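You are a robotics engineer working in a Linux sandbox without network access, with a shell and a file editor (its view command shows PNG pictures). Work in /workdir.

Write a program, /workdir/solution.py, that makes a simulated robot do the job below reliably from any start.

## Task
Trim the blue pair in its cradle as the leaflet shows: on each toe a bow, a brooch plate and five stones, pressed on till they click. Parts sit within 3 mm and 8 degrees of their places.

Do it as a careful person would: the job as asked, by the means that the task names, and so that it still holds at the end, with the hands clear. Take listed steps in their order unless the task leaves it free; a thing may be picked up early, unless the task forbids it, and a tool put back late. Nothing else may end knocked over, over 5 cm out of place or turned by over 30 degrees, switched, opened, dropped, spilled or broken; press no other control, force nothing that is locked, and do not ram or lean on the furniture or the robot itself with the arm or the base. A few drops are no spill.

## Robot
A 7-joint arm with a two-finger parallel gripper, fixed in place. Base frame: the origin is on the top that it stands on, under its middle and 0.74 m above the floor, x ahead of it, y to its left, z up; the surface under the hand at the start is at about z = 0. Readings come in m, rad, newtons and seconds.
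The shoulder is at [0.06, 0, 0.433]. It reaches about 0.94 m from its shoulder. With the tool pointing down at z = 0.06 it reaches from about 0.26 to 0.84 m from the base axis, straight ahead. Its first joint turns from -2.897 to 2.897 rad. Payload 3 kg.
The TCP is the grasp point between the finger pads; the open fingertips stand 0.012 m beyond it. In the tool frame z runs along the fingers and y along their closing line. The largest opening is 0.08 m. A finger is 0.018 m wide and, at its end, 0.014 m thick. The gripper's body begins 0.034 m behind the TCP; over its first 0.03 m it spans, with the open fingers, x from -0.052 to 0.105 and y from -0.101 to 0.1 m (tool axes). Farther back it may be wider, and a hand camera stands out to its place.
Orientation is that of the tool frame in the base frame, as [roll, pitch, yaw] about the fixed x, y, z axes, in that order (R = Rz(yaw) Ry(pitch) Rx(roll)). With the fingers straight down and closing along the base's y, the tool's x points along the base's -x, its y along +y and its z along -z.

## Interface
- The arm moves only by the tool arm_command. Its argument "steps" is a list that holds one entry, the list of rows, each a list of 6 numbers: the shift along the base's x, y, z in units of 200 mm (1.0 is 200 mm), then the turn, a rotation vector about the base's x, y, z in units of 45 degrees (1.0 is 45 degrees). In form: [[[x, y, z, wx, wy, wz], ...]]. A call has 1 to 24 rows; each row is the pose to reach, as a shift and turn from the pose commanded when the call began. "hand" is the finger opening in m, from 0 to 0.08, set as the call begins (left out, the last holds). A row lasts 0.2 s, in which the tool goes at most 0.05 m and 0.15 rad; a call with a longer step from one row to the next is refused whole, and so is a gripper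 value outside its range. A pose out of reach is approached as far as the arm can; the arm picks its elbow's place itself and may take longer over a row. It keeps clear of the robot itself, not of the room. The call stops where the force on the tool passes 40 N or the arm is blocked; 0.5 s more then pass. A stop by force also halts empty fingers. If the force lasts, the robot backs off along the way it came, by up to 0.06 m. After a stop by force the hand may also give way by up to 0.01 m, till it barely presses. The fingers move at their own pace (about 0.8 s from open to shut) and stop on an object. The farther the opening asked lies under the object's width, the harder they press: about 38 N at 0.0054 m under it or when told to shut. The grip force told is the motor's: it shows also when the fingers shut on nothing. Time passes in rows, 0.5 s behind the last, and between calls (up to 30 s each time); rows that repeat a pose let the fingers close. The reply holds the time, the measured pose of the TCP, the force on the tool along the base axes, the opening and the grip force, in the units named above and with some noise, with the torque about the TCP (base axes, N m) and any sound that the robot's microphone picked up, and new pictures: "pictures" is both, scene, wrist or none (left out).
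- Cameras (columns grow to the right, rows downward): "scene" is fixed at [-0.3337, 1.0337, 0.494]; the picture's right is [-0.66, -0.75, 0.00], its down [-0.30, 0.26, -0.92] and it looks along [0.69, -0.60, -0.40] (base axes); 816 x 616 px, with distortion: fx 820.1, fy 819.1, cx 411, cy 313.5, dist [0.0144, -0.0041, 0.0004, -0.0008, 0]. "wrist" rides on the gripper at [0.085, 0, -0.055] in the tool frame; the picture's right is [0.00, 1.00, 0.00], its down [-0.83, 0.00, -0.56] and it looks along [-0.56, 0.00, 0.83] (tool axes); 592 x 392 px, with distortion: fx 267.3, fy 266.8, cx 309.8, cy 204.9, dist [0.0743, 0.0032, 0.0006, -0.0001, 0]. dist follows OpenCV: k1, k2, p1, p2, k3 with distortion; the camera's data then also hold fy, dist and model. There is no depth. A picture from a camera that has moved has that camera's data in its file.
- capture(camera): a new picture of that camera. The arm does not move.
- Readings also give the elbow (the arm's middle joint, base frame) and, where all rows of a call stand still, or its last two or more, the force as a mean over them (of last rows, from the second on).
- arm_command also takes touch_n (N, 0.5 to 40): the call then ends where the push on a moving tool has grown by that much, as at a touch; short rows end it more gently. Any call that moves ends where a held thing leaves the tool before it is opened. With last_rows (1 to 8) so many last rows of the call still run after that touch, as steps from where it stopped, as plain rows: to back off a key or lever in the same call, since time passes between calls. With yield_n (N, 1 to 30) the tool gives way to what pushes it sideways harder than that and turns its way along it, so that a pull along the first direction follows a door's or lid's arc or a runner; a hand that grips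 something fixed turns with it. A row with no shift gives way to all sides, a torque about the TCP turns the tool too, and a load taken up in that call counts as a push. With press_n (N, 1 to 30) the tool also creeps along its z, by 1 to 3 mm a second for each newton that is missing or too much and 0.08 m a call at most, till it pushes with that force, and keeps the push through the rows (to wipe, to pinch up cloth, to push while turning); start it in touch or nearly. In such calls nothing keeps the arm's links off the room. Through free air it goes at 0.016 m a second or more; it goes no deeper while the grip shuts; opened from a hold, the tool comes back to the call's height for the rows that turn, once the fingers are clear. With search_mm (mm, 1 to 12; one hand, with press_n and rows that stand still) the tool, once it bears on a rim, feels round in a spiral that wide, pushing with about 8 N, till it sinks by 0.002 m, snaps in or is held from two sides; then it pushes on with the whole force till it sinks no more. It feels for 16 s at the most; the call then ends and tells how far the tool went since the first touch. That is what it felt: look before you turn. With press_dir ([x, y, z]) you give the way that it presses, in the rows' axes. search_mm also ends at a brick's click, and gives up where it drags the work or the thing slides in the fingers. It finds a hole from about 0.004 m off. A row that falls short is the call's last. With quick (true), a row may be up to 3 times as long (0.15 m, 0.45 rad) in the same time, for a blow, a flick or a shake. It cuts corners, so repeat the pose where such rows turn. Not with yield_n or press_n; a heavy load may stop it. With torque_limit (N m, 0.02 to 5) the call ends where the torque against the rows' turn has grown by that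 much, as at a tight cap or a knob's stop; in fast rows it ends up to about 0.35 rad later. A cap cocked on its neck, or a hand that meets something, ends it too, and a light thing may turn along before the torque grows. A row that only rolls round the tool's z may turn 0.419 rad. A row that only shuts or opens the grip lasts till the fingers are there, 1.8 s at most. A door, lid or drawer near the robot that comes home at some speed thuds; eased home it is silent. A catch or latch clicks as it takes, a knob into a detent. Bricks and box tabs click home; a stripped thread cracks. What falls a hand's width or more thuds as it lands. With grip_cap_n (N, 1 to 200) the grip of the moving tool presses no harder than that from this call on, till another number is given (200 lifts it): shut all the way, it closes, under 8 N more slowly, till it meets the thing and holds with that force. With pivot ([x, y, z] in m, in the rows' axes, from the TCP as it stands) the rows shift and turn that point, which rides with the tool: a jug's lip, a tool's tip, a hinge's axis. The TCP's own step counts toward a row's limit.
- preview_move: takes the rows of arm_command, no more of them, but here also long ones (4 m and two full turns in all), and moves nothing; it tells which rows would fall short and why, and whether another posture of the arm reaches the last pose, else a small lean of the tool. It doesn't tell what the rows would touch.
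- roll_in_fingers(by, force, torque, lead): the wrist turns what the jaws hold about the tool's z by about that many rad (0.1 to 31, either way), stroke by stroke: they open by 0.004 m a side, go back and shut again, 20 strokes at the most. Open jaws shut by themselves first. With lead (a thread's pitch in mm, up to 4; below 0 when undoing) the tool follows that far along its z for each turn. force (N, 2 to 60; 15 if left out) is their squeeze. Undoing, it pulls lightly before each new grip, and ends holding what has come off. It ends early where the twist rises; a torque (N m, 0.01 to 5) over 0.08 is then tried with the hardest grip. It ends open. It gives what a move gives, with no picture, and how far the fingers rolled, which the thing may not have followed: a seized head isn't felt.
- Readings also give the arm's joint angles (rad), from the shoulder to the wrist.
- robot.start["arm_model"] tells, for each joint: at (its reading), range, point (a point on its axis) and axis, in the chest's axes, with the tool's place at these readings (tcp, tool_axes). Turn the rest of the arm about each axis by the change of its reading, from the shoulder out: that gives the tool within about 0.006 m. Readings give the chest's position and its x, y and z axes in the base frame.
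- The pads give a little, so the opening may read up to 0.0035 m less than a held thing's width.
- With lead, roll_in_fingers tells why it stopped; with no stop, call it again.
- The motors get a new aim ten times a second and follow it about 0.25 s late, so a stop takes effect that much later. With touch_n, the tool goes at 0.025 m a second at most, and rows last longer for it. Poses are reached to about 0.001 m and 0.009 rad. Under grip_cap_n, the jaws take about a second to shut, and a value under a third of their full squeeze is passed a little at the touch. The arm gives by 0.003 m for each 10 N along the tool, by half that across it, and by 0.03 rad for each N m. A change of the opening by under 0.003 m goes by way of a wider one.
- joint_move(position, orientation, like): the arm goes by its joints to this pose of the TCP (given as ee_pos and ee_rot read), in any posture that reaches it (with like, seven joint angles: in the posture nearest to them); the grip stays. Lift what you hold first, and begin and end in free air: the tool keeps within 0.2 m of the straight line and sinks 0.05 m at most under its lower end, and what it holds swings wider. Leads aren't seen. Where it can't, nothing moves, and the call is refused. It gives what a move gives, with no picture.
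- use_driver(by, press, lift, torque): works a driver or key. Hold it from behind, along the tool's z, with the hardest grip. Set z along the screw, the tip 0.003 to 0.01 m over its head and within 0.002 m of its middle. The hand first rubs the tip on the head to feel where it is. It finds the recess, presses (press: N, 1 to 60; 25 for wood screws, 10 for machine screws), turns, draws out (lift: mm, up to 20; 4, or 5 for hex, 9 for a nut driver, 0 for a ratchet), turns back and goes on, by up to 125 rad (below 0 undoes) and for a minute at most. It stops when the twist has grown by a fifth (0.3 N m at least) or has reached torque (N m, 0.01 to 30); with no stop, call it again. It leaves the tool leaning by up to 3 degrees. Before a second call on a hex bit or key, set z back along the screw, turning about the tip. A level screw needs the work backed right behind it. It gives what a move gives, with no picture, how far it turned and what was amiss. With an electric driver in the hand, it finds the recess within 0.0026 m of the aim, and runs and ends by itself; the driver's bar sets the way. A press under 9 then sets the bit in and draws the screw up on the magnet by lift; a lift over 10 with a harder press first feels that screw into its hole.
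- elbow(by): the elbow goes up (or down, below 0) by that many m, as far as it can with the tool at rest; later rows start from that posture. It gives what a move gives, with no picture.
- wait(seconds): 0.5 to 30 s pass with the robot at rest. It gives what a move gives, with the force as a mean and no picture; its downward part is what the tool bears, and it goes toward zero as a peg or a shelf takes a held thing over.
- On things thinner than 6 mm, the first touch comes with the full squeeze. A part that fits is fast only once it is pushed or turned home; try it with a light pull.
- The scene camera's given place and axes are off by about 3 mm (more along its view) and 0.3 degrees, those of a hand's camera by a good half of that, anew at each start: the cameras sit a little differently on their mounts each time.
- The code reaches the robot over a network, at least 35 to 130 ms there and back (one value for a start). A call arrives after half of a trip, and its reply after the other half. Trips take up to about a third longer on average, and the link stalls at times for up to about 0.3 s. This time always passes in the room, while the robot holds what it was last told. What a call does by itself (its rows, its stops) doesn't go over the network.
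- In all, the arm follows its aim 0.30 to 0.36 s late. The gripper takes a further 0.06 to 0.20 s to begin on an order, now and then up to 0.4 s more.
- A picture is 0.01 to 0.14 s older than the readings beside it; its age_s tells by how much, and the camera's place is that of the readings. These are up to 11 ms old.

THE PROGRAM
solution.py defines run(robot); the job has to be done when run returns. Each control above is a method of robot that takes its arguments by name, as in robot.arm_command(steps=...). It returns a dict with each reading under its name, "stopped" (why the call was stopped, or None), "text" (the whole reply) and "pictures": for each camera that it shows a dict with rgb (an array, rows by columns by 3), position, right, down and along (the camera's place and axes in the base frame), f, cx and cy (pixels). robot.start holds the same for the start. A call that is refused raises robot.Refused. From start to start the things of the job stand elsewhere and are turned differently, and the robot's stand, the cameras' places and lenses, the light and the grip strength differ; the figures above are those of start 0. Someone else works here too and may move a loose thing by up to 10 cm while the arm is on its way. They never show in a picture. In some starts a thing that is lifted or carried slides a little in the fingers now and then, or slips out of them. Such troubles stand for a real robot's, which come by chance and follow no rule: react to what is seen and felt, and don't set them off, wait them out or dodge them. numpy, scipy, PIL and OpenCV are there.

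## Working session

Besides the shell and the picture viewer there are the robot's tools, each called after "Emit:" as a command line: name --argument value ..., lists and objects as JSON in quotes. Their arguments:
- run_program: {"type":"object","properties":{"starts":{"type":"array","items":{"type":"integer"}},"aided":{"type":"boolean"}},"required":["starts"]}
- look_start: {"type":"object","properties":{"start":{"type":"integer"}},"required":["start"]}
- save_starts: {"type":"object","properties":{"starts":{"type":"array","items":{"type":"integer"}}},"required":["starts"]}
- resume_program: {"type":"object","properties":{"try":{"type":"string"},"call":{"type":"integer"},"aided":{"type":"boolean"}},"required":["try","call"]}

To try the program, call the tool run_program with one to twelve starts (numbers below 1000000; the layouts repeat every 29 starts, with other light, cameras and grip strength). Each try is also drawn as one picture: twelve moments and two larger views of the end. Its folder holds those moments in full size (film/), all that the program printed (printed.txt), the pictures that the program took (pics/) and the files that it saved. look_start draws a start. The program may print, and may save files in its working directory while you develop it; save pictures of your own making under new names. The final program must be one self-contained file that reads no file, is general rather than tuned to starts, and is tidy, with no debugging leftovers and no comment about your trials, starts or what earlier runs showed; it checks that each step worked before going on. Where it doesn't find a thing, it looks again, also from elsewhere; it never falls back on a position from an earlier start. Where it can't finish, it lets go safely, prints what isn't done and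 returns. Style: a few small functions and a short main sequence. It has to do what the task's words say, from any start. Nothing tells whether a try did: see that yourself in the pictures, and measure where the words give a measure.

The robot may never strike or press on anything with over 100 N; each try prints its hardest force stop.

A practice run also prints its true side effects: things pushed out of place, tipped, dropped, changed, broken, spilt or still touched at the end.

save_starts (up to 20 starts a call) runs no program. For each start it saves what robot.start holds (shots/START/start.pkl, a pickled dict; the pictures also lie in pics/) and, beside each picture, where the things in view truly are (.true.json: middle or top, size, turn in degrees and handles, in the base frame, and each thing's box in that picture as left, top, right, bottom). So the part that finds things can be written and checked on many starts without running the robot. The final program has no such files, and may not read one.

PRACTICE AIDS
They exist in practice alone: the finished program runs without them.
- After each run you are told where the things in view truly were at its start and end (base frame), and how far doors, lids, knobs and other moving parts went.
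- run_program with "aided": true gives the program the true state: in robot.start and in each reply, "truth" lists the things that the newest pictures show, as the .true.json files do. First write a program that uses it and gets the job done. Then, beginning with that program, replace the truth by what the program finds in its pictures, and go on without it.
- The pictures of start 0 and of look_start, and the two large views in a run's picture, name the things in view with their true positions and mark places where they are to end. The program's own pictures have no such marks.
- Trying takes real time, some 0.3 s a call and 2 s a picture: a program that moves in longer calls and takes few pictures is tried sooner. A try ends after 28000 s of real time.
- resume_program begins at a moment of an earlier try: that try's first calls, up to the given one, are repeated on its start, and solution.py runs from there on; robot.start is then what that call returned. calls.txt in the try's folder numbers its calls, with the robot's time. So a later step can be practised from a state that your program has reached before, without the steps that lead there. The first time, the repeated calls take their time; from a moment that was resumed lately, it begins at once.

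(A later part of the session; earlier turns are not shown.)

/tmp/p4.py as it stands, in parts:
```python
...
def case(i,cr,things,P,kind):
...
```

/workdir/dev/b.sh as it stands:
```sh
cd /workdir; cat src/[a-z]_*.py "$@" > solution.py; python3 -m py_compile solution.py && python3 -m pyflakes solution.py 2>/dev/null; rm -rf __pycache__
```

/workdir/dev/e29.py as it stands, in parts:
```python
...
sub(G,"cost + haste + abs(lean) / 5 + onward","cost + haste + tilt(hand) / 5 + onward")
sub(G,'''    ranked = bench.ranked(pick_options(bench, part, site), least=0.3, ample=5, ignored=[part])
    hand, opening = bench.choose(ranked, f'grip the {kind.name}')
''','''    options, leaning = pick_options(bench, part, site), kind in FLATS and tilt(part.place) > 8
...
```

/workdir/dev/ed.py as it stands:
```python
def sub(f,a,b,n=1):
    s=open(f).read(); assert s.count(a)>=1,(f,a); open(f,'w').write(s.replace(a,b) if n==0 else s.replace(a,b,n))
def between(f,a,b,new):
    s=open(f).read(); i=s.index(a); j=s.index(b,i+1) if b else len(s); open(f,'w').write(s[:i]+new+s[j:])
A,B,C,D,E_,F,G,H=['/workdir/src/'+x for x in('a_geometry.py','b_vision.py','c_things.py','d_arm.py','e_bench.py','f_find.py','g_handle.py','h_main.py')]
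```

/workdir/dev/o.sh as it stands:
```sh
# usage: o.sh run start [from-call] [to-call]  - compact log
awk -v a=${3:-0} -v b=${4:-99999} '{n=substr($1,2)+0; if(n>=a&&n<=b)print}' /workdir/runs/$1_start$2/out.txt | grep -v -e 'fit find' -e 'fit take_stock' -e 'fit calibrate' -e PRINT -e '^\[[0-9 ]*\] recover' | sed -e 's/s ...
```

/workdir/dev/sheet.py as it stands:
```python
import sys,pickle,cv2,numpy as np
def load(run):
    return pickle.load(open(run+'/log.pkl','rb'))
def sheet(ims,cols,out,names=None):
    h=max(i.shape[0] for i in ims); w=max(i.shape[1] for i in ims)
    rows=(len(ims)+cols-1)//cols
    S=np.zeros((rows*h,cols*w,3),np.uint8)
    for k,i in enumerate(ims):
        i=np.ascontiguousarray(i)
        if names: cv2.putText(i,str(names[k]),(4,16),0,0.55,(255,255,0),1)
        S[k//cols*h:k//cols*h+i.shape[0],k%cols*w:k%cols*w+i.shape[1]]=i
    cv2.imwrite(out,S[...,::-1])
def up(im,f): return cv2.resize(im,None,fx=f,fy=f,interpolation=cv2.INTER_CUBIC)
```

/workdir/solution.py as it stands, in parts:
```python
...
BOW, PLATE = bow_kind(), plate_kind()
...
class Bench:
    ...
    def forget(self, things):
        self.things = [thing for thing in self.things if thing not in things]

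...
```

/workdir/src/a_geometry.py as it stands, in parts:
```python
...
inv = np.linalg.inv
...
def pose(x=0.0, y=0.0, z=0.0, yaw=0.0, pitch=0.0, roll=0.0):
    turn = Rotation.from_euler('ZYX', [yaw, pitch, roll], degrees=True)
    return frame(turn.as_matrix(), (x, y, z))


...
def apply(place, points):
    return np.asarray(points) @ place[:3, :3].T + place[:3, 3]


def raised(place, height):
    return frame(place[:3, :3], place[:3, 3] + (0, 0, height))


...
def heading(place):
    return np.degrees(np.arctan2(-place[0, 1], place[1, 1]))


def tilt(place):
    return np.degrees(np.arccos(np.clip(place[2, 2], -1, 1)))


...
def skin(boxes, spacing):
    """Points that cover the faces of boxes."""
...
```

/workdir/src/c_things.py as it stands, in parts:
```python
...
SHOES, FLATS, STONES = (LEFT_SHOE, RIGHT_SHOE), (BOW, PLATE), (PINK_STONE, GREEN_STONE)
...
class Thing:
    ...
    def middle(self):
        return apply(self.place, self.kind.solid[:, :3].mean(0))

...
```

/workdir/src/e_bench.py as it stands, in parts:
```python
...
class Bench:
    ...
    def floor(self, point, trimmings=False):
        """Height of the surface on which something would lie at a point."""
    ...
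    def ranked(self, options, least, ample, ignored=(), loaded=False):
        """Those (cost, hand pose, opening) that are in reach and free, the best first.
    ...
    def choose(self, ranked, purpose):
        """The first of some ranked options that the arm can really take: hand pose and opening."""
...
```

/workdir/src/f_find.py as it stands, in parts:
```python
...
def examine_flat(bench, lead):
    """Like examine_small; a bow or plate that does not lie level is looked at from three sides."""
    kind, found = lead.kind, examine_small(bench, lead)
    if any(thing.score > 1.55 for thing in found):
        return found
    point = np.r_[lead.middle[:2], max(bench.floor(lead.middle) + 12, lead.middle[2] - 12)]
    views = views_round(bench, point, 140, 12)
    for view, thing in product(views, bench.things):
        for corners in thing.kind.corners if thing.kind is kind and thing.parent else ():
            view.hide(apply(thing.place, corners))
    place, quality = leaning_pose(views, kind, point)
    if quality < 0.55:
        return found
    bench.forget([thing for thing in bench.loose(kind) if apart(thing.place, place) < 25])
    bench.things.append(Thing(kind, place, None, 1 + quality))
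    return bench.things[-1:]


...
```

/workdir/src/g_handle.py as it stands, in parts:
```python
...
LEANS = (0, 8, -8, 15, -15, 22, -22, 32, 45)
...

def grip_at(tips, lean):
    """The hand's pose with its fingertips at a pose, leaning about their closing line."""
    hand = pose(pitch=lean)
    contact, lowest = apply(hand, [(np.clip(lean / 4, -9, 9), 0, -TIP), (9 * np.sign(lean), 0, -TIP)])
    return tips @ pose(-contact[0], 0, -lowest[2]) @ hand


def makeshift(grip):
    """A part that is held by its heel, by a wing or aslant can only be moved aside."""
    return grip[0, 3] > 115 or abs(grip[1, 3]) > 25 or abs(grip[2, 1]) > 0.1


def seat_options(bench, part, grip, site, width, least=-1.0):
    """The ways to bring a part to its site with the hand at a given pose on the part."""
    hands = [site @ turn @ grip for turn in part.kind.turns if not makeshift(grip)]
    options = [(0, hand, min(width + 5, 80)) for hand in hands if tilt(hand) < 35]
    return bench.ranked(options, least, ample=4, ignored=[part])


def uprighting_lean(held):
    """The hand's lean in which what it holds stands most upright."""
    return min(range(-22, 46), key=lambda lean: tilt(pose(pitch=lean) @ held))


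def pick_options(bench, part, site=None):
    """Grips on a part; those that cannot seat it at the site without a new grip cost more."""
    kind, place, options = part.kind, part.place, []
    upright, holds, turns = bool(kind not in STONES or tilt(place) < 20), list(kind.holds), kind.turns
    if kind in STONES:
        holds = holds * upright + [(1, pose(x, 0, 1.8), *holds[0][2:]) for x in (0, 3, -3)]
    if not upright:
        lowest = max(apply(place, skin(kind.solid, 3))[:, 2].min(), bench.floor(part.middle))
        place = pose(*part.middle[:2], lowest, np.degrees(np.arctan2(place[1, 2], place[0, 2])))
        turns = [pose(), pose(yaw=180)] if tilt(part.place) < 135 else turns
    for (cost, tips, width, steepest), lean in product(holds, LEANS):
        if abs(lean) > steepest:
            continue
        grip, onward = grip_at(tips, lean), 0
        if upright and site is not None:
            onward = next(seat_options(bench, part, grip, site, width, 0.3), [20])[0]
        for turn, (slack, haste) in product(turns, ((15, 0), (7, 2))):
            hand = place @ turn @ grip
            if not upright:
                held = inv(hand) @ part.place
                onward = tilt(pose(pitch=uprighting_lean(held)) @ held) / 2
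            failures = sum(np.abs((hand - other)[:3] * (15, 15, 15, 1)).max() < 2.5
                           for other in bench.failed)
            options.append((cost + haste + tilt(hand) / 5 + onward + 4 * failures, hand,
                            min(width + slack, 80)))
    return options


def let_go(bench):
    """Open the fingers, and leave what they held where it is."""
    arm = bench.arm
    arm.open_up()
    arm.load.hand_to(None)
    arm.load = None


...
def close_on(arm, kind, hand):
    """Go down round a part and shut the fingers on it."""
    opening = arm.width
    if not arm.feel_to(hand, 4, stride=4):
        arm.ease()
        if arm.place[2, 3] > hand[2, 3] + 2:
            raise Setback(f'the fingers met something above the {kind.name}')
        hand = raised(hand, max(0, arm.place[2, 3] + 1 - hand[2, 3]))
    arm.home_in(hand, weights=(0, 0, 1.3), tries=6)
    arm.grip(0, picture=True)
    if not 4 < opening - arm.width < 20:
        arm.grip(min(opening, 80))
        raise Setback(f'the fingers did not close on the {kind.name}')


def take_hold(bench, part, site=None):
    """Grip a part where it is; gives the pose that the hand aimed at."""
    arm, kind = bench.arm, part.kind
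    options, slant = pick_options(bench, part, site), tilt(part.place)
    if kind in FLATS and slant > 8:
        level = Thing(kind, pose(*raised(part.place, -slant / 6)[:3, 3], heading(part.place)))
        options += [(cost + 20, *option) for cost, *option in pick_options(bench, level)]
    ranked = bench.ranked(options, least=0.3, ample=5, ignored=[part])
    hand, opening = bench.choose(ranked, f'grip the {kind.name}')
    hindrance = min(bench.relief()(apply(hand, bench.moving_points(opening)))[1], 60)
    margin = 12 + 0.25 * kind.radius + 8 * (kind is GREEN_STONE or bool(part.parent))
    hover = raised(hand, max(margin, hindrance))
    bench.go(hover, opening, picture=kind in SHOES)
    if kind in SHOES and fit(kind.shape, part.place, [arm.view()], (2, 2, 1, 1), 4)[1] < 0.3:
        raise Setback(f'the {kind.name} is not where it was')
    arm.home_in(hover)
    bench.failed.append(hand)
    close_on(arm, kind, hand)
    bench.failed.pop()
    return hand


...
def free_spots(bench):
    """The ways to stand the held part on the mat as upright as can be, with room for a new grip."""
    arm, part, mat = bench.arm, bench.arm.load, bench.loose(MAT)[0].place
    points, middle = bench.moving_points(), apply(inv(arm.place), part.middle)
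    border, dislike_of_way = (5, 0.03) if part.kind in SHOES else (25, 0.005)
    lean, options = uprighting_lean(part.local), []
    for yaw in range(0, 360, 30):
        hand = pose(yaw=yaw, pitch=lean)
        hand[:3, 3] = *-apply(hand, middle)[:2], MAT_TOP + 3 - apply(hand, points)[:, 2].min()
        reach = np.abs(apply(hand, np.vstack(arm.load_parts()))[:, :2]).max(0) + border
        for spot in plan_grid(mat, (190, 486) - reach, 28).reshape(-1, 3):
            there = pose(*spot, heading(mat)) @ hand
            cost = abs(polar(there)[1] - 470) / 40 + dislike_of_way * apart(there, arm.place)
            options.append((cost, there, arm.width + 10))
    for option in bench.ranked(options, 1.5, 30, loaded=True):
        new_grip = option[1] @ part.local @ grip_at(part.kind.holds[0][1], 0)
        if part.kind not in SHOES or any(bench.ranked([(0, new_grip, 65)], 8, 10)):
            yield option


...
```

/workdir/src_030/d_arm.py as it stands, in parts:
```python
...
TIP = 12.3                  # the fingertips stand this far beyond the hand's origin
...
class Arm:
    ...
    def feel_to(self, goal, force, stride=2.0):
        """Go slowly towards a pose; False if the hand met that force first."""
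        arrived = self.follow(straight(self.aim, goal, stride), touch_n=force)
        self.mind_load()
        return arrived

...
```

```bash
cd /workdir; W=260 sh dev/o.sh 031 100 20 45; python3 dev/j.py 031 100 24 36; cat dev/j.py; cat dev/lib.py | head -60
```

```text
[23 67] take_stock mat [344,215,0] 0 s1.00; leafl [544,438,0] 0 s1.00; cradl [375,220,9] 0 s1.00; right [311,-1,9] 0 s0.90; left  [320,-169,9] 3 s0.85; rack [337,578,9] 0 s0.62; bow [295,579,21] 175 s0.98; bow [230,579,21] 5 s0.96; brooc [445,579,21] 89 s0.77;
[23 67] explore DONE (60s)
[23 67] hemmed_in [209.5,191.1,9.0,0.0,0.0,0.0] (2s)
[26 101] sightings [('pink ',[211.0,193.0,14.5],0,2.0)] 
[31 110]     . stopped in row 4: the force on the tool passed its limit at 40 N (the  [] z 22.6 F [0.5,-0.6,0.5] w 0.0284
[36 117] pick ([2.3,-0.6,15.6,165.0,-8.2,0.0],'w',12.1,'polar',[52.0,247.0,49.0,113.0,-8.0,-0.0],'grip',41.6) 
[40 127]     . touch [] z 24.4 F [-0.5,0.3,1.7] w 0.0121
[42 130] set_down [289.3,412.1,62.8,-119.7,-8.0,-0.2] (2s)
[44 146]     joint_move [-1.047,0.271,2.103,2.513,-0.328,0.803,-0.539] [1.049,-0.141,0.012,2.522,0.005,0.763,-0.787]
24 preview 16 every row is in reach
25 preview 16 every row is in reach
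26 arm_c 18 {'hand': 0.08} 100.6 q [-1.0, -0.77, 2.43, 2.69, 1.92, 0.51, -1.67] [222.9, 236.4, 59.3] F [0.1, -0.3, -1.0] w 0.0799  
27 preview 18 every row is in reach
28 preview 17 every row is in reach
29 arm_c 19 {'hand': 0.028} 106.8 q [-1.06, -0.84, 2.41, 2.75, 1.98, 0.74, -3.41] [214.7, 190.4, 41.1] F [-0.1, 0.0, -0.1] w 0.0284  
30 arm_c 3 {} 108.2 q [-1.03, -0.88, 2.4, 2.74, 2.0, 0.76, -3.39] [213.3, 192.7, 37.1] F [0.0, -0.1, 0.0] w 0.0284  
31 arm_c 4 {'touch_n': 4} 110.0 q [-0.99, -0.97, 2.41, 2.71, 2.05, 0.82, -3.38] [213.7, 193.1, 22.6] F [0.5, -0.6, 0.5] w 0.0284 stopped in row 4:  
32 arm_c 2 {} 111.2 q [-0.99, -0.97, 2.41, 2.71, 2.05, 0.82, -3.38] [213.7, 193.0, 22.7] F [-0.3, 0.2, 0.1] w 0.0284  
33 arm_c 3 {} 112.5 q [-1.0, -0.97, 2.4, 2.72, 2.04, 0.83, -3.38] [213.2, 192.8, 23.4] F [0.0, -0.2, -0.1] w 0.0284  
34 arm_c 3 {} 113.9 q [-0.99, -0.96, 2.4, 2.72, 2.04, 0.83, -3.38] [213.5, 193.1, 24.6] F [-0.7, 0.4, 1.2] w 0.0284  
35 arm_c 2 {'hand': 0.0} 115.2 q [-0.99, -0.96, 2.4, 2.72, 2.04, 0.83, -3.38] [213.5, 193.1, 24.6] F [0.0, -0.5, 0.3] w 0.0121  
36 arm_c 5 {} 117.0 q [-0.94, -0.88, 2.33, 2.77, 1.97, 0.81, -3.35] [212.4, 193.9, 49.0] F [0.4, -0.2, 0.2] w 0.0121  
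import pickle,sys,numpy as np
log=pickle.load(open(f'/workdir/runs/{sys.argv[1]}_start{sys.argv[2]}/tap.pkl','rb'))
for k in range(int(sys.argv[3]),int(sys.argv[4])+1):
    n,kw,r=log[k]
    if n=='preview_move': print(k,'preview',len(kw['steps'][0]),r['text'][:120].replace('\n',' ')); continue
    print(k,n[:5],len(kw['steps'][0]) if 'steps' in kw else '',{a:b for a,b in kw.items() if a not in('steps','fits','pictures','position','orientation','like')},r['t'],'q',np.round(r['joint angles'],2).tolist(),np.round(1000*np.array(r['ee_pos']),1).tolist(),'F',r['wrist_force'],'w',r['grip_width'],(r['stopped'] or '')[:18],[l[:200] for l in r['text'].split('\n') if l.startswith(('out of','heard'))] or '')
import sys,glob,pickle,json,time
sys.path.insert(0,'/workdir/dev')
from sheet import sheet,up,load
exec(''.join(open(f).read() for f in sorted(glob.glob('/workdir/src/[a-z]_*.py'))))
np.set_printoptions(precision=1,suppress=True,linewidth=200)
def six(p): return np.r_[p[:3,3],angles(p)]
def draw(view,items,f=1,gain=1.0):
    im=np.ascontiguousarray(np.clip(up(view.rgb,f)*gain,0,255).astype(np.uint8))
    for shape,place in items:
        eye = apply(inv(place), view.eye[:3, 3])
        points = silhouette(shape, eye)
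        for u in (view.project(apply(place,points))+0.5)*f-0.5:
            if abs(u).max()<5000: cv2.circle(im,(int(u[0]*16),int(u[1]*16)),16,(0,255,255),-1,cv2.LINE_AA,4)
    return im
def table_frame(i):
    T=json.load(open(f'/workdir/shots/{i%29}/pics/000_scene.true.json'))['things']
    b=[1000*np.array(t['centre']) for t in T if 'bow' in t['name']]; p=[1000*np.array(t['centre']) for t in T if 'plate' in t['name']]
    u=p[1]-b[0]; a=45*round(np.degrees(np.arctan2(u[1],u[0]))/45); F=pose(yaw=a)
    o=inv(F)@np.r_[b[0],1]; return F@pose(0,50*round((o[1]-580)/50)),T
class Rec:
    def __init__(s,run):
        s.log=pickle.load(open(f'/workdir/runs/{run}/tap.pkl','rb')); s.start=s.full(s.log[0][2]); s.arm=Arm(s); s.truth=s.start.get('truth')
    def full(s,r):
        r=dict(r); r['pictures']={k:dict(p,rgb=cv2.imdecode(p['rgb'],1)) for k,p in r['pictures'].items()}; return r
    def view(s,k):
        r=s.full(s.log[k][2]); s.arm.note(r); v=View(r['pictures']['wrist'],s.arm.place@s.arm.mount); v.hand=s.arm.place; v.k=k; v.kw=s.log[k][1]; return v
    def tagged(s,t): return [s.view(k) for k,l in enumerate(s.log) if l[1].get('tag')==t]
    def shots(s): return [k for k,l in enumerate(s.log) if k and 'wrist' in l[2]['pictures']]
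R10=['010_start%d'%i for i in (30,32,42,44,54,57,55,37)]
def truths(T):
    out=[]
    for t in T:
        c = 1000*np.array(t['centre']); z = 1000*t['foot_top_z'][0]
        if 'cradle' in t['name']: out.append(Thing(CRADLE, pose(c[0], c[1], 9, t['yaw']+90)))
        elif 'shoe' in t['name']: out.append(Thing(LEFT_SHOE if 'left' in t['name'] else RIGHT_SHOE, pose(c[0], c[1], z, t['yaw']-90) @ pose(-56)))
        elif 'bow' in t['name']: out.append(Thing(BOW, pose(c[0], c[1], z, t['yaw']+90)))
        elif 'plate' in t['name']: out.append(Thing(PLATE, pose(c[0], c[1], z, t['yaw'])))
        else: out.append(Thing(PINK_STONE if 'pink' in t['name'] else GREEN_STONE, pose(c[0], c[1], z)))
    return out
def err(kind,P,TT):
    t=min((t for t in TT if t.kind is kind),key=lambda t:apart(t.place,P)); e=six(inv(t.place)@P); e[3]=wrapped(e[3],-kind.symmetry/2)%kind.symmetry if 0 else (e[3]+kind.symmetry/2)%kind.symmetry-kind.symmetry/2; return e
def calib(r,verbose=False):
    TT=truths(r.truth); c=[t for t in TT if t.kind is CRADLE][0]
    vs=r.tagged('cradle'); m0=r.arm.mount
    P,q=fit(CRADLE.shape,c.place@pose(2,-2,0,0.5),vs,(5,5,1,2),6,mount_slack=(3,3,3,0.3,0.3,0.3))
    P,q=fit(CRADLE.shape,P,vs,(5,5,1,2),2,mount_slack=(3,3,3,0.3,0.3,0.3))
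    r.arm.mount=inv(vs[-1].hand)@vs[-1].eye
    if verbose: print('calib',six(inv(m0)@r.arm.mount).round(2).tolist(),'cradle err',err(CRADLE,P,TT).round(2).tolist(),round(q,2))
    return TT
def crop(v,items,at,half=45,f=4,gain=1.3):
    im=draw(v,items,f,gain); u=(v.project(np.asarray(at)[None])[0]*f).astype(int)
    im=cv2.copyMakeBorder(im,*(half*f,)*4,cv2.BORDER_CONSTANT); u=np.clip(u,0,np.array(v.rgb.shape[1::-1])*f-1)
    return im[u[1]:u[1]+2*half*f,u[0]:u[0]+2*half*f]
def show(run,ks=None,f=1,cols=3,out='v/a.png',box=None,gain=1.0):
    r=Rec(run); ims=[]; names=[]
    for k in (ks if ks is not None else r.shots()):
        v=r.view(k); fits=r.log[k][1].get('fits',[])
        if fits: v.eye=fits[-1][5]
        im=draw(v,[(x[1].astype(float),x[3]) for x in fits if x[4]>0.55 or x[0]!='sightings'],f,gain)
        if box: im=im[int(box[1]*f):int(box[3]*f),int(box[0]*f):int(box[2]*f)]
```

```bash
cd /workdir; W=220 sh dev/o.sh 031 98 128 190 | grep -v " fit "; python3 dev/j.py 031 98 147 156
```

```text
[128 282] SETBACK in seat the bow has slipped out
[132 288]     joint_move [0.382,-0.162,0.436,2.522,0.101,0.763,-0.867] [0.827,-0.141,-0.005,2.519,-0.002,0.764,-0.784]
[138 296] take_stock mat [344,223,0] 0 s1.00; leafl [550,428,0] 0 s1.00; cradl [375,220,9] 0 s1.00; rack [338,577,9] 179 s0.65; bow [506,-213,9] 5 s0.70; brooc [370,578,21] 89 s0.73; brooc [445,578,21] 84 s0.72; centr [4
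[142 332] sightings [] 
[149 346] leaning_pose ('bow',[312.4,304.0,55.2,11.2,0.3,-46.3],46,0.85) (6s)
[149 346] locate ('bow',[312.4,304.0,55.2,11.2,0.3,-46.3]) (8s)
[154 362] SETBACK in pick the fingers did not close on the bow
[158 368]     joint_move [0.435,-0.164,0.508,2.522,0.117,0.766,-0.873] [0.892,-0.141,0.045,2.52,0.01,0.763,-0.796]
[164 376] take_stock mat [344,223,0] 0 s1.00; leafl [550,428,0] 0 s1.00; cradl [375,220,9] 0 s1.00; rack [338,577,9] 179 s0.65; bow [507,-210,9] 180 s0.73; brooc [445,581,21] 89 s0.73; brooc [370,578,21] 5 s0.72; centr [
[168 411] sightings [] 
[175 425] leaning_pose ('bow',[312.3,304.1,54.9,11.3,0.3,-46.5],46,0.76) (7s)
[175 425] locate ('bow',[312.3,304.1,54.9,11.3,0.3,-46.5]) (9s)
[183 445] SETBACK in pick the fingers did not close on the bow
[187 452]     joint_move [0.461,-0.166,0.482,2.519,0.101,0.771,-0.862] [0.955,-0.143,-0.017,2.522,-0.002,0.761,-0.789]
147 preview 16 every row is in reach
148 preview 16 every row is in reach
149 arm_c 18 {'hand': 0.08} 345.6 q [-0.0, 0.16, 0.7, 2.89, -0.7, 0.16, -2.23] [266.5, 251.3, 159.0] F [-0.2, 0.4, 0.6] w 0.0801  
150 preview 17 every row is in reach
151 arm_c 19 {'hand': 0.043} 356.7 q [0.74, 0.52, 0.09, 2.56, -0.53, 0.08, -0.43] [305.4, 335.0, 82.5] F [0.9, -0.7, 0.1] w 0.0427  
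152 arm_c 6 {'touch_n': 4} 358.6 q [0.79, 0.59, 0.04, 2.52, -0.54, 0.03, -0.41] [305.5, 335.0, 60.8] F [0.2, -0.5, 0.3] w 0.0427  
153 arm_c 2 {'hand': 0.0} 360.1 q [0.8, 0.59, 0.02, 2.52, -0.55, 0.03, -0.4] [306.2, 334.7, 60.7] F [0.7, 0.5, 0.2] w 0.0  
154 arm_c 2 {'hand': 0.0427} 361.6 q [0.8, 0.59, 0.02, 2.52, -0.55, 0.03, -0.4] [306.2, 334.7, 60.6] F [0.9, 0.2, -1.2] w 0.0432  
155 arm_c 2 {} 362.7 q [0.8, 0.59, 0.02, 2.52, -0.55, 0.03, -0.4] [306.2, 334.7, 60.6] F [-0.5, -0.1, 0.7] w 0.0432  
156 arm_c 4 {} 364.2 q [0.75, 0.51, 0.08, 2.56, -0.53, 0.08, -0.42] [305.3, 334.9, 86.0] F [0.2, -0.5, -0.5] w 0.0432  
```

```bash
cd /workdir; ls runs/031_start100; python3 - <<'E'
import pickle,numpy as np
log=pickle.load(open('runs/031_start100/tap.pkl','rb'))
print(log[31][1]['steps']); print(log[31][2]['text'][:900])
E
python3 dev/j.py 031 100 14 26 | grep -v preview; grep -l "its limit" runs/0[23]*/out.txt | wc -l;  ls runs/0[23]*/out.txt | wc -l; grep "its limit" runs/02[4-9]*/out.txt runs/03*/out.txt | cut -c1-200
```

```text
calls.txt
film
film.png
out.txt
pics
printed.txt
solution.py
tap.pkl
[[[9.374037617874364e-05, -0.00012891412230203514, -0.016551010775424615, 0.00023719876116435362, 0.0003999535715096075, -1.5638717489369408e-06], [0.0001874807523576294, -0.0002578282446040703, -0.03310202155084923, 0.000474397522328719, 0.0007999071430191763, -3.1277434977685438e-06], [0.00028122112853637307, -0.00038674236690624755, -0.04965303232627385, 0.0007115962834930748, 0.0011998607145288255, -4.69161524670599e-06], [0.0003749615047151167, -0.0005156564892082827, -0.06620404310169846, 0.0009487950446574317, 0.0015998142860384414, -6.25548699553515e-06]]]
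t: 110.0
ee_pos: [0.2137, 0.1931, 0.0226]
ee_rot: [3.14, 0.134, -0.262]
wrist_force: [0.5, -0.6, 0.5]
wrist_torque: [-0.01, 0.01, 0.01]
grip_width: 0.0284
grip_force: 0.1
joint angles: [-0.99, -0.97, 2.409, 2.712, 2.047, 0.824, -3.381]
elbow: [-0.0559, 0.2764, 0.5633]
joints allow a turn about the tool's z of: [0.349, -0.349]
chest position: [-0.0, 0.0, 0.4331]
chest axes: [[1.0, 0.0, 0.0], [0.0, 1.0, 0.0], [0.0, 0.0, 1.0]]
stops so far: 1, the hardest at 40 N
stopped in row 4: the force on the tool passed its limit at 40 N (the readings are from after the stop); the commanded pose is now the measured one
14 arm_c 18 {'hand': 0.08} 50.5 q [0.1, 0.16, 0.39, 2.86, -0.42, 0.14, -0.55] [346.2, 193.0, 158.1] F [-1.0, -0.3, -0.6] w 0.0799  
16 arm_c 18 {'hand': 0.08} 55.3 q [-0.28, 0.31, 0.74, 2.7, -0.79, 0.3, -2.24] [372.1, 228.5, 158.3] F [0.4, 0.4, 0.9] w 0.0799  
19 arm_c 15 {'hand': 0.08} 60.1 q [-0.31, -0.66, 1.07, 2.68, 0.42, 0.97, -1.42] [353.8, 220.9, 333.9] F [0.2, -0.2, 0.6] w 0.0799  
20 arm_c 16 {'hand': 0.08} 64.0 q [-0.8, -0.8, 0.96, 2.16, 0.6, 2.05, -0.05] [334.2, 212.3, 511.5] F [-0.2, -0.3, 0.1] w 0.0799  
23 arm_c 7 {'hand': 0.08} 66.7 q [-0.75, -0.94, 0.88, 2.21, 0.65, 1.88, -0.09] [356.1, 211.5, 527.9] F [0.4, -0.9, -0.7] w 0.0799  
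26 arm_c 18 {'hand': 0.08} 100.6 q [-1.0, -0.77, 2.43, 2.69, 1.92, 0.51, -1.67] [222.9, 236.4, 59.3] F [0.1, -0.3, -1.0] w 0.0799  
6
95
runs/025_start34/out.txt:[29 113]     . stopped in row 2: the force on the tool passed its limit at 40 N (the  [] z 39.1 F [-0.7, -0.6, 2.3] w 0.0289
runs/025_start34/out.txt:[45 177]     . stopped in row 20: the force on the tool passed its limit at 40 N (the [] z 38.5 F [-0.5, -0.2, -0.2] w 0.0278
runs/025_start34/out.txt:[45 177] SETBACK in pick the arm was stopped: stopped in row 20: the force on the tool passed its limit at 40 N (the readings are from after the stop); the commanded pose is n
runs/025_start34/out.txt:[45 177] PRINT Setback: the arm was stopped: stopped in row 20: the force on the tool passed its limit at 40 N (the readings are from after the stop); the commanded pose is no
runs/031_start100/out.txt:[31 110]     . stopped in row 4: the force on the tool passed its limit at 40 N (the  [] z 22.6 F [0.5, -0.6, 0.5] w 0.0284
```

```bash
cd /workdir; rm -rf src_031; cp -r src src_031; python3 - <<'E'
exec(open('dev/ed.py').read())
sub(F,"""    if quality < 0.55:
        return found
    bench.forget""","""    if quality < 0.55 or tilt(place) > 50:
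        return found
    bench.forget""")
between(G,"def pick_options","def let_go",'''def approaches(kind, tips):
    """(cost, pose) of the fingertips at a hold; a leaning bow or plate can also be taken plumb."""
    plumb = pose(*raised(tips, -tilt(tips) / 6)[:3, 3], heading(tips))
    return [(0, tips)] + [(20, plumb)] * bool(kind in FLATS and tilt(tips) > 8)


def pick_options(bench, part, site=None):
    """Grips on a part; those that cannot seat it at the site without a new grip cost more."""
    kind, place, options = part.kind, part.place, []
    upright, holds, turns = bool(kind not in STONES or tilt(place) < 20), list(kind.holds), kind.turns
    if kind in STONES:
        holds = holds * upright + [(1, pose(x, 0, 1.8), *holds[0][2:]) for x in (0, 3, -3)]
    if not upright:
        lowest = max(apply(place, skin(kind.solid, 3))[:, 2].min(), bench.floor(part.middle))
        place = pose(*part.middle[:2], lowest, np.degrees(np.arctan2(place[1, 2], place[0, 2])))
        turns = [pose(), pose(yaw=180)] if tilt(part.place) < 135 else turns
    for (cost, tips, width, steepest), lean in product(holds, LEANS):
        if abs(lean) > steepest:
            continue
        grip, onward = grip_at(lean), 0
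        if upright and site is not None:
            onward = next(seat_options(bench, part, tips @ grip, site, width, 0.3), [20])[0]
        for extra, there in [way for turn in turns for way in approaches(kind, place @ turn @ tips)]:
            hand = there @ grip
            if not upright:
                held = inv(hand) @ part.place
                onward = tilt(pose(pitch=uprighting_lean(held)) @ held) / 2
            failures = sum(np.abs((hand - other)[:3] * (15, 15, 15, 1)).max() < 2.5
                           for other in bench.failed)
            total = cost + extra + tilt(hand) / 5 + onward + 4 * failures
            options += [(total + haste, hand, min(width + slack, 80))
                        for slack, haste in ((15, 0), (7, 2))]
    return options


''')
between(G,"def grip_at","def makeshift",'''def grip_at(lean):
    """The hand's pose with its fingertips at the origin, leaning about their closing line."""
    hand = pose(pitch=lean)
    contact, lowest = apply(hand, [(np.clip(lean / 4, -9, 9), 0, -TIP), (9 * np.sign(lean), 0, -TIP)])
    return pose(-contact[0], 0, -lowest[2]) @ hand


''')
sub(G,"grip_at(part.kind.holds[0][1], 0)","part.kind.holds[0][1] @ grip_at(0)")
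between(G,"    options, slant = pick_options","    hand, opening = bench.choose(ranked, f'grip",'''    ranked = bench.ranked(pick_options(bench, part, site), least=0.3, ample=5, ignored=[part])
''')
sub(G,"arm.feel_to(hand, 4, stride=4)","arm.feel_to(hand, 4, stride=2 if arm.contorted else 4)")
E
grep -n "grip_at" src/*.py dev/*.py | head -20; cat /tmp/p4.py; python3 dev/z7.py 2>&1 | tail -8
```

```text
src/g_handle.py:7:def grip_at(lean):
src/g_handle.py:50:        grip, onward = grip_at(lean), 0
src/g_handle.py:170:        new_grip = option[1] @ part.local @ part.kind.holds[0][1] @ grip_at(0)
dev/u8.py:14:            a.load=Thing(kind,inv(grip_at(kind.holds[0][1],0)),a); a.load_bias=pose(); a.load_bias=inv(a.load.local)@see_load(a,4); print(run,'bias',six(a.load_bias))
dev/z3.py:14:    b,F=mk(i); part=b.loose(RIGHT_SHOE)[0]; hand=part.place@grip_at(RIGHT_SHOE.holds[2][1],0); put(b,hand); b.arm.width=57; part.hand_to(b.arm); b.arm.load=part; put(b,raised(hand,25))
import sys; sys.path.insert(0,'/workdir/dev')
from x1 import *
def case(i,cr,things,P,kind):
    b,F=mk(i%29); b.forget(b.loose(*SHOES,*FLATS,*STONES,CRADLE)); c=Thing(CRADLE,cr); b.things.append(c)
    cst=Step('c',CRADLE); cst.part=c; S=leaflet_steps(cst)
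    for s in S[:4]: s.part=Thing(s.kind,s.slot,s.host.part); b.things.append(s.part)
    b.things+=[Thing(PINK_STONE,pose(*p)) for p in things]; part=Thing(kind,P); b.things.append(part); site=S[4].site if kind is PLATE else S[2].site
    if kind is BOW: b.forget([S[2].part])
    options=pick_options(b,part,site); slant=tilt(P)
    if slant>8:
        level = Thing(kind, pose(*raised(part.place, -slant / 6)[:3, 3], heading(part.place)))
        options += [(cost + 20, *option) for cost, *option in pick_options(b, level)]
    for cost,h,o in islice(b.ranked(options,0.3,5,ignored=[part]),5): print(i,round(cost,1),six(h),six(inv(P)@h),o,makeshift(inv(P)@h))
case(69,pose(375,220,9),[(398,398,9)],pose(376.2,388.8,18.7,42.2,-19.3,-1.4),PLATE)
case(79,pose(375,320,9),[],pose(230.8,264.7,21.6,90.7,-2.5,-31.4),PLATE)
case(84,pose(491,-39,9,-45),[(577.9,141.5,9)],pose(588.5,128.7,9,134.8),BOW)
[ 4.2  4.2 59.3 45.   0.  -0. ]
[  4.2  -4.2  59.3 -45.    0.    0. ]
[  0.    0.   67.3 -30.    0.   -0. ]
{'position': [0.4991301120524655, 0.09830943336622947, 0.33], 'orientation': [-3.141592653589793, 0.0, -2.135952875899836], 'like': [np.float64(0.2202416142925086), 0, 0, 2.5, 0, 0.6, np.float64(-0.7853981633974488)]}
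[664.7 325.3  58.   75.    0.    0. ]
the centre stone did not go home
[ 484.4  194.5    9.  -165.     0.     0. ]
[400. 200.  60.  -0.   0.   0.]
```

```bash
cd /workdir; python3 - <<'E'
s=open('/tmp/p4.py').read()
i=s.index("    if slant>8"); j=s.index("    for cost,h,o")
s=s[:i]+s[j:]
s=s.replace("if kind is BOW: b.forget([S[2].part])","if kind is BOW: b.forget([S[2].part,S[3].part])")
s+="case(98,pose(375,220,9),[],pose(312.4,304.0,55.2,11.2,0.3,-46.3),BOW)\n"
open('/tmp/p4.py','w').write(s)
E
python3 /tmp/p4.py; sh dev/b.sh dev/log.py; tail -3 solution.py
```

```text
69 32.8 [376.9 388.9  27.4  85.3  22.   -0. ] [ 3.5 -0.6  8.  51.5 34.2 17.1] 64 True
69 34.4 [377.  389.1  27.8  85.3  32.   -0. ] [ 3.8 -0.5  8.4 55.6 43.7 19.7] 64 True
69 35.1 [376.9 389.   26.9  85.3  15.    0. ] [ 3.3 -0.6  7.5 49.2 27.5 15.9] 64 True
69 38.0 [376.9 388.9  27.4 -94.7 -22.    0. ] [   3.5   -0.6    8.  -128.5  -34.2  -17.1] 64 True
69 38.5 [376.9 388.9  27.4  85.3  22.   -0. ] [ 3.5 -0.6  8.  51.5 34.2 17.1] 56 True
79 22.2 [232.1 264.8  26.5   0.7   0.    0. ] [  0.3  -3.7   3.5 -90.   31.4  -2.5] 52 False
79 24.1 [232.1 264.8  26.5   0.7   0.    0. ] [  0.3  -3.7   3.5 -90.   31.4  -2.5] 44 False
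79 28.8 [230.5 264.7  29.2   0.7   0.    0. ] [  0.3  -3.7   6.6 -90.   31.4  -2.5] 52 False
79 30.8 [230.5 264.7  29.2   0.7   0.    0. ] [  0.3  -3.7   6.6 -90.   31.4  -2.5] 44 False
84 50.7 [611.2 151.2  22.5  44.8   0.    0. ] [  0.  -32.   13.5 -90.    0.    0. ] 43 True
84 52.3 [611.  151.1  23.6  44.8   8.    0. ] [ -0.  -31.7  14.6 -90.    8.    0. ] 43 True
84 52.5 [611.4 151.4  23.6  44.8  -8.   -0. ] [  0.  -32.3  14.6 -90.   -8.    0. ] 43 True
84 52.7 [611.2 151.2  22.5  44.8   0.    0. ] [  0.  -32.   13.5 -90.    0.    0. ] 35 True
84 53.7 [610.9 150.9  24.4  44.8  15.    0. ] [  0.  -31.6  15.4 -90.   15.    0. ] 43 True
98 55.8 [305.7 337.3  42.7 101.3  24.3   0.3] [  0.   32.5  16.   90.  -22.    0. ] 43 True
98 55.9 [314.6 294.   89.  101.3  24.3   0.3] [  0.  -31.5  16.   90.  -22.    0. ] 43 True
98 57.2 [305.8 336.9  42.4 101.4  31.3   0.4] [  0.   32.4  15.4  90.  -15.    0. ] 43 True
98 57.3 [314.6 293.6  88.7 101.4  31.3   0.4] [  0.  -31.6  15.4  90.  -15.    0. ] 43 True
98 57.8 [305.7 337.3  42.7 101.3  24.3   0.3] [  0.   32.5  16.   90.  -22.    0. ] 35 True
    try: _run(_tap)
    finally:
        _pk.dump(_tap.log, open('tap.pkl', 'wb')); print('cpu', round(_time.process_time()), 'calls', len(_tap.log))
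```

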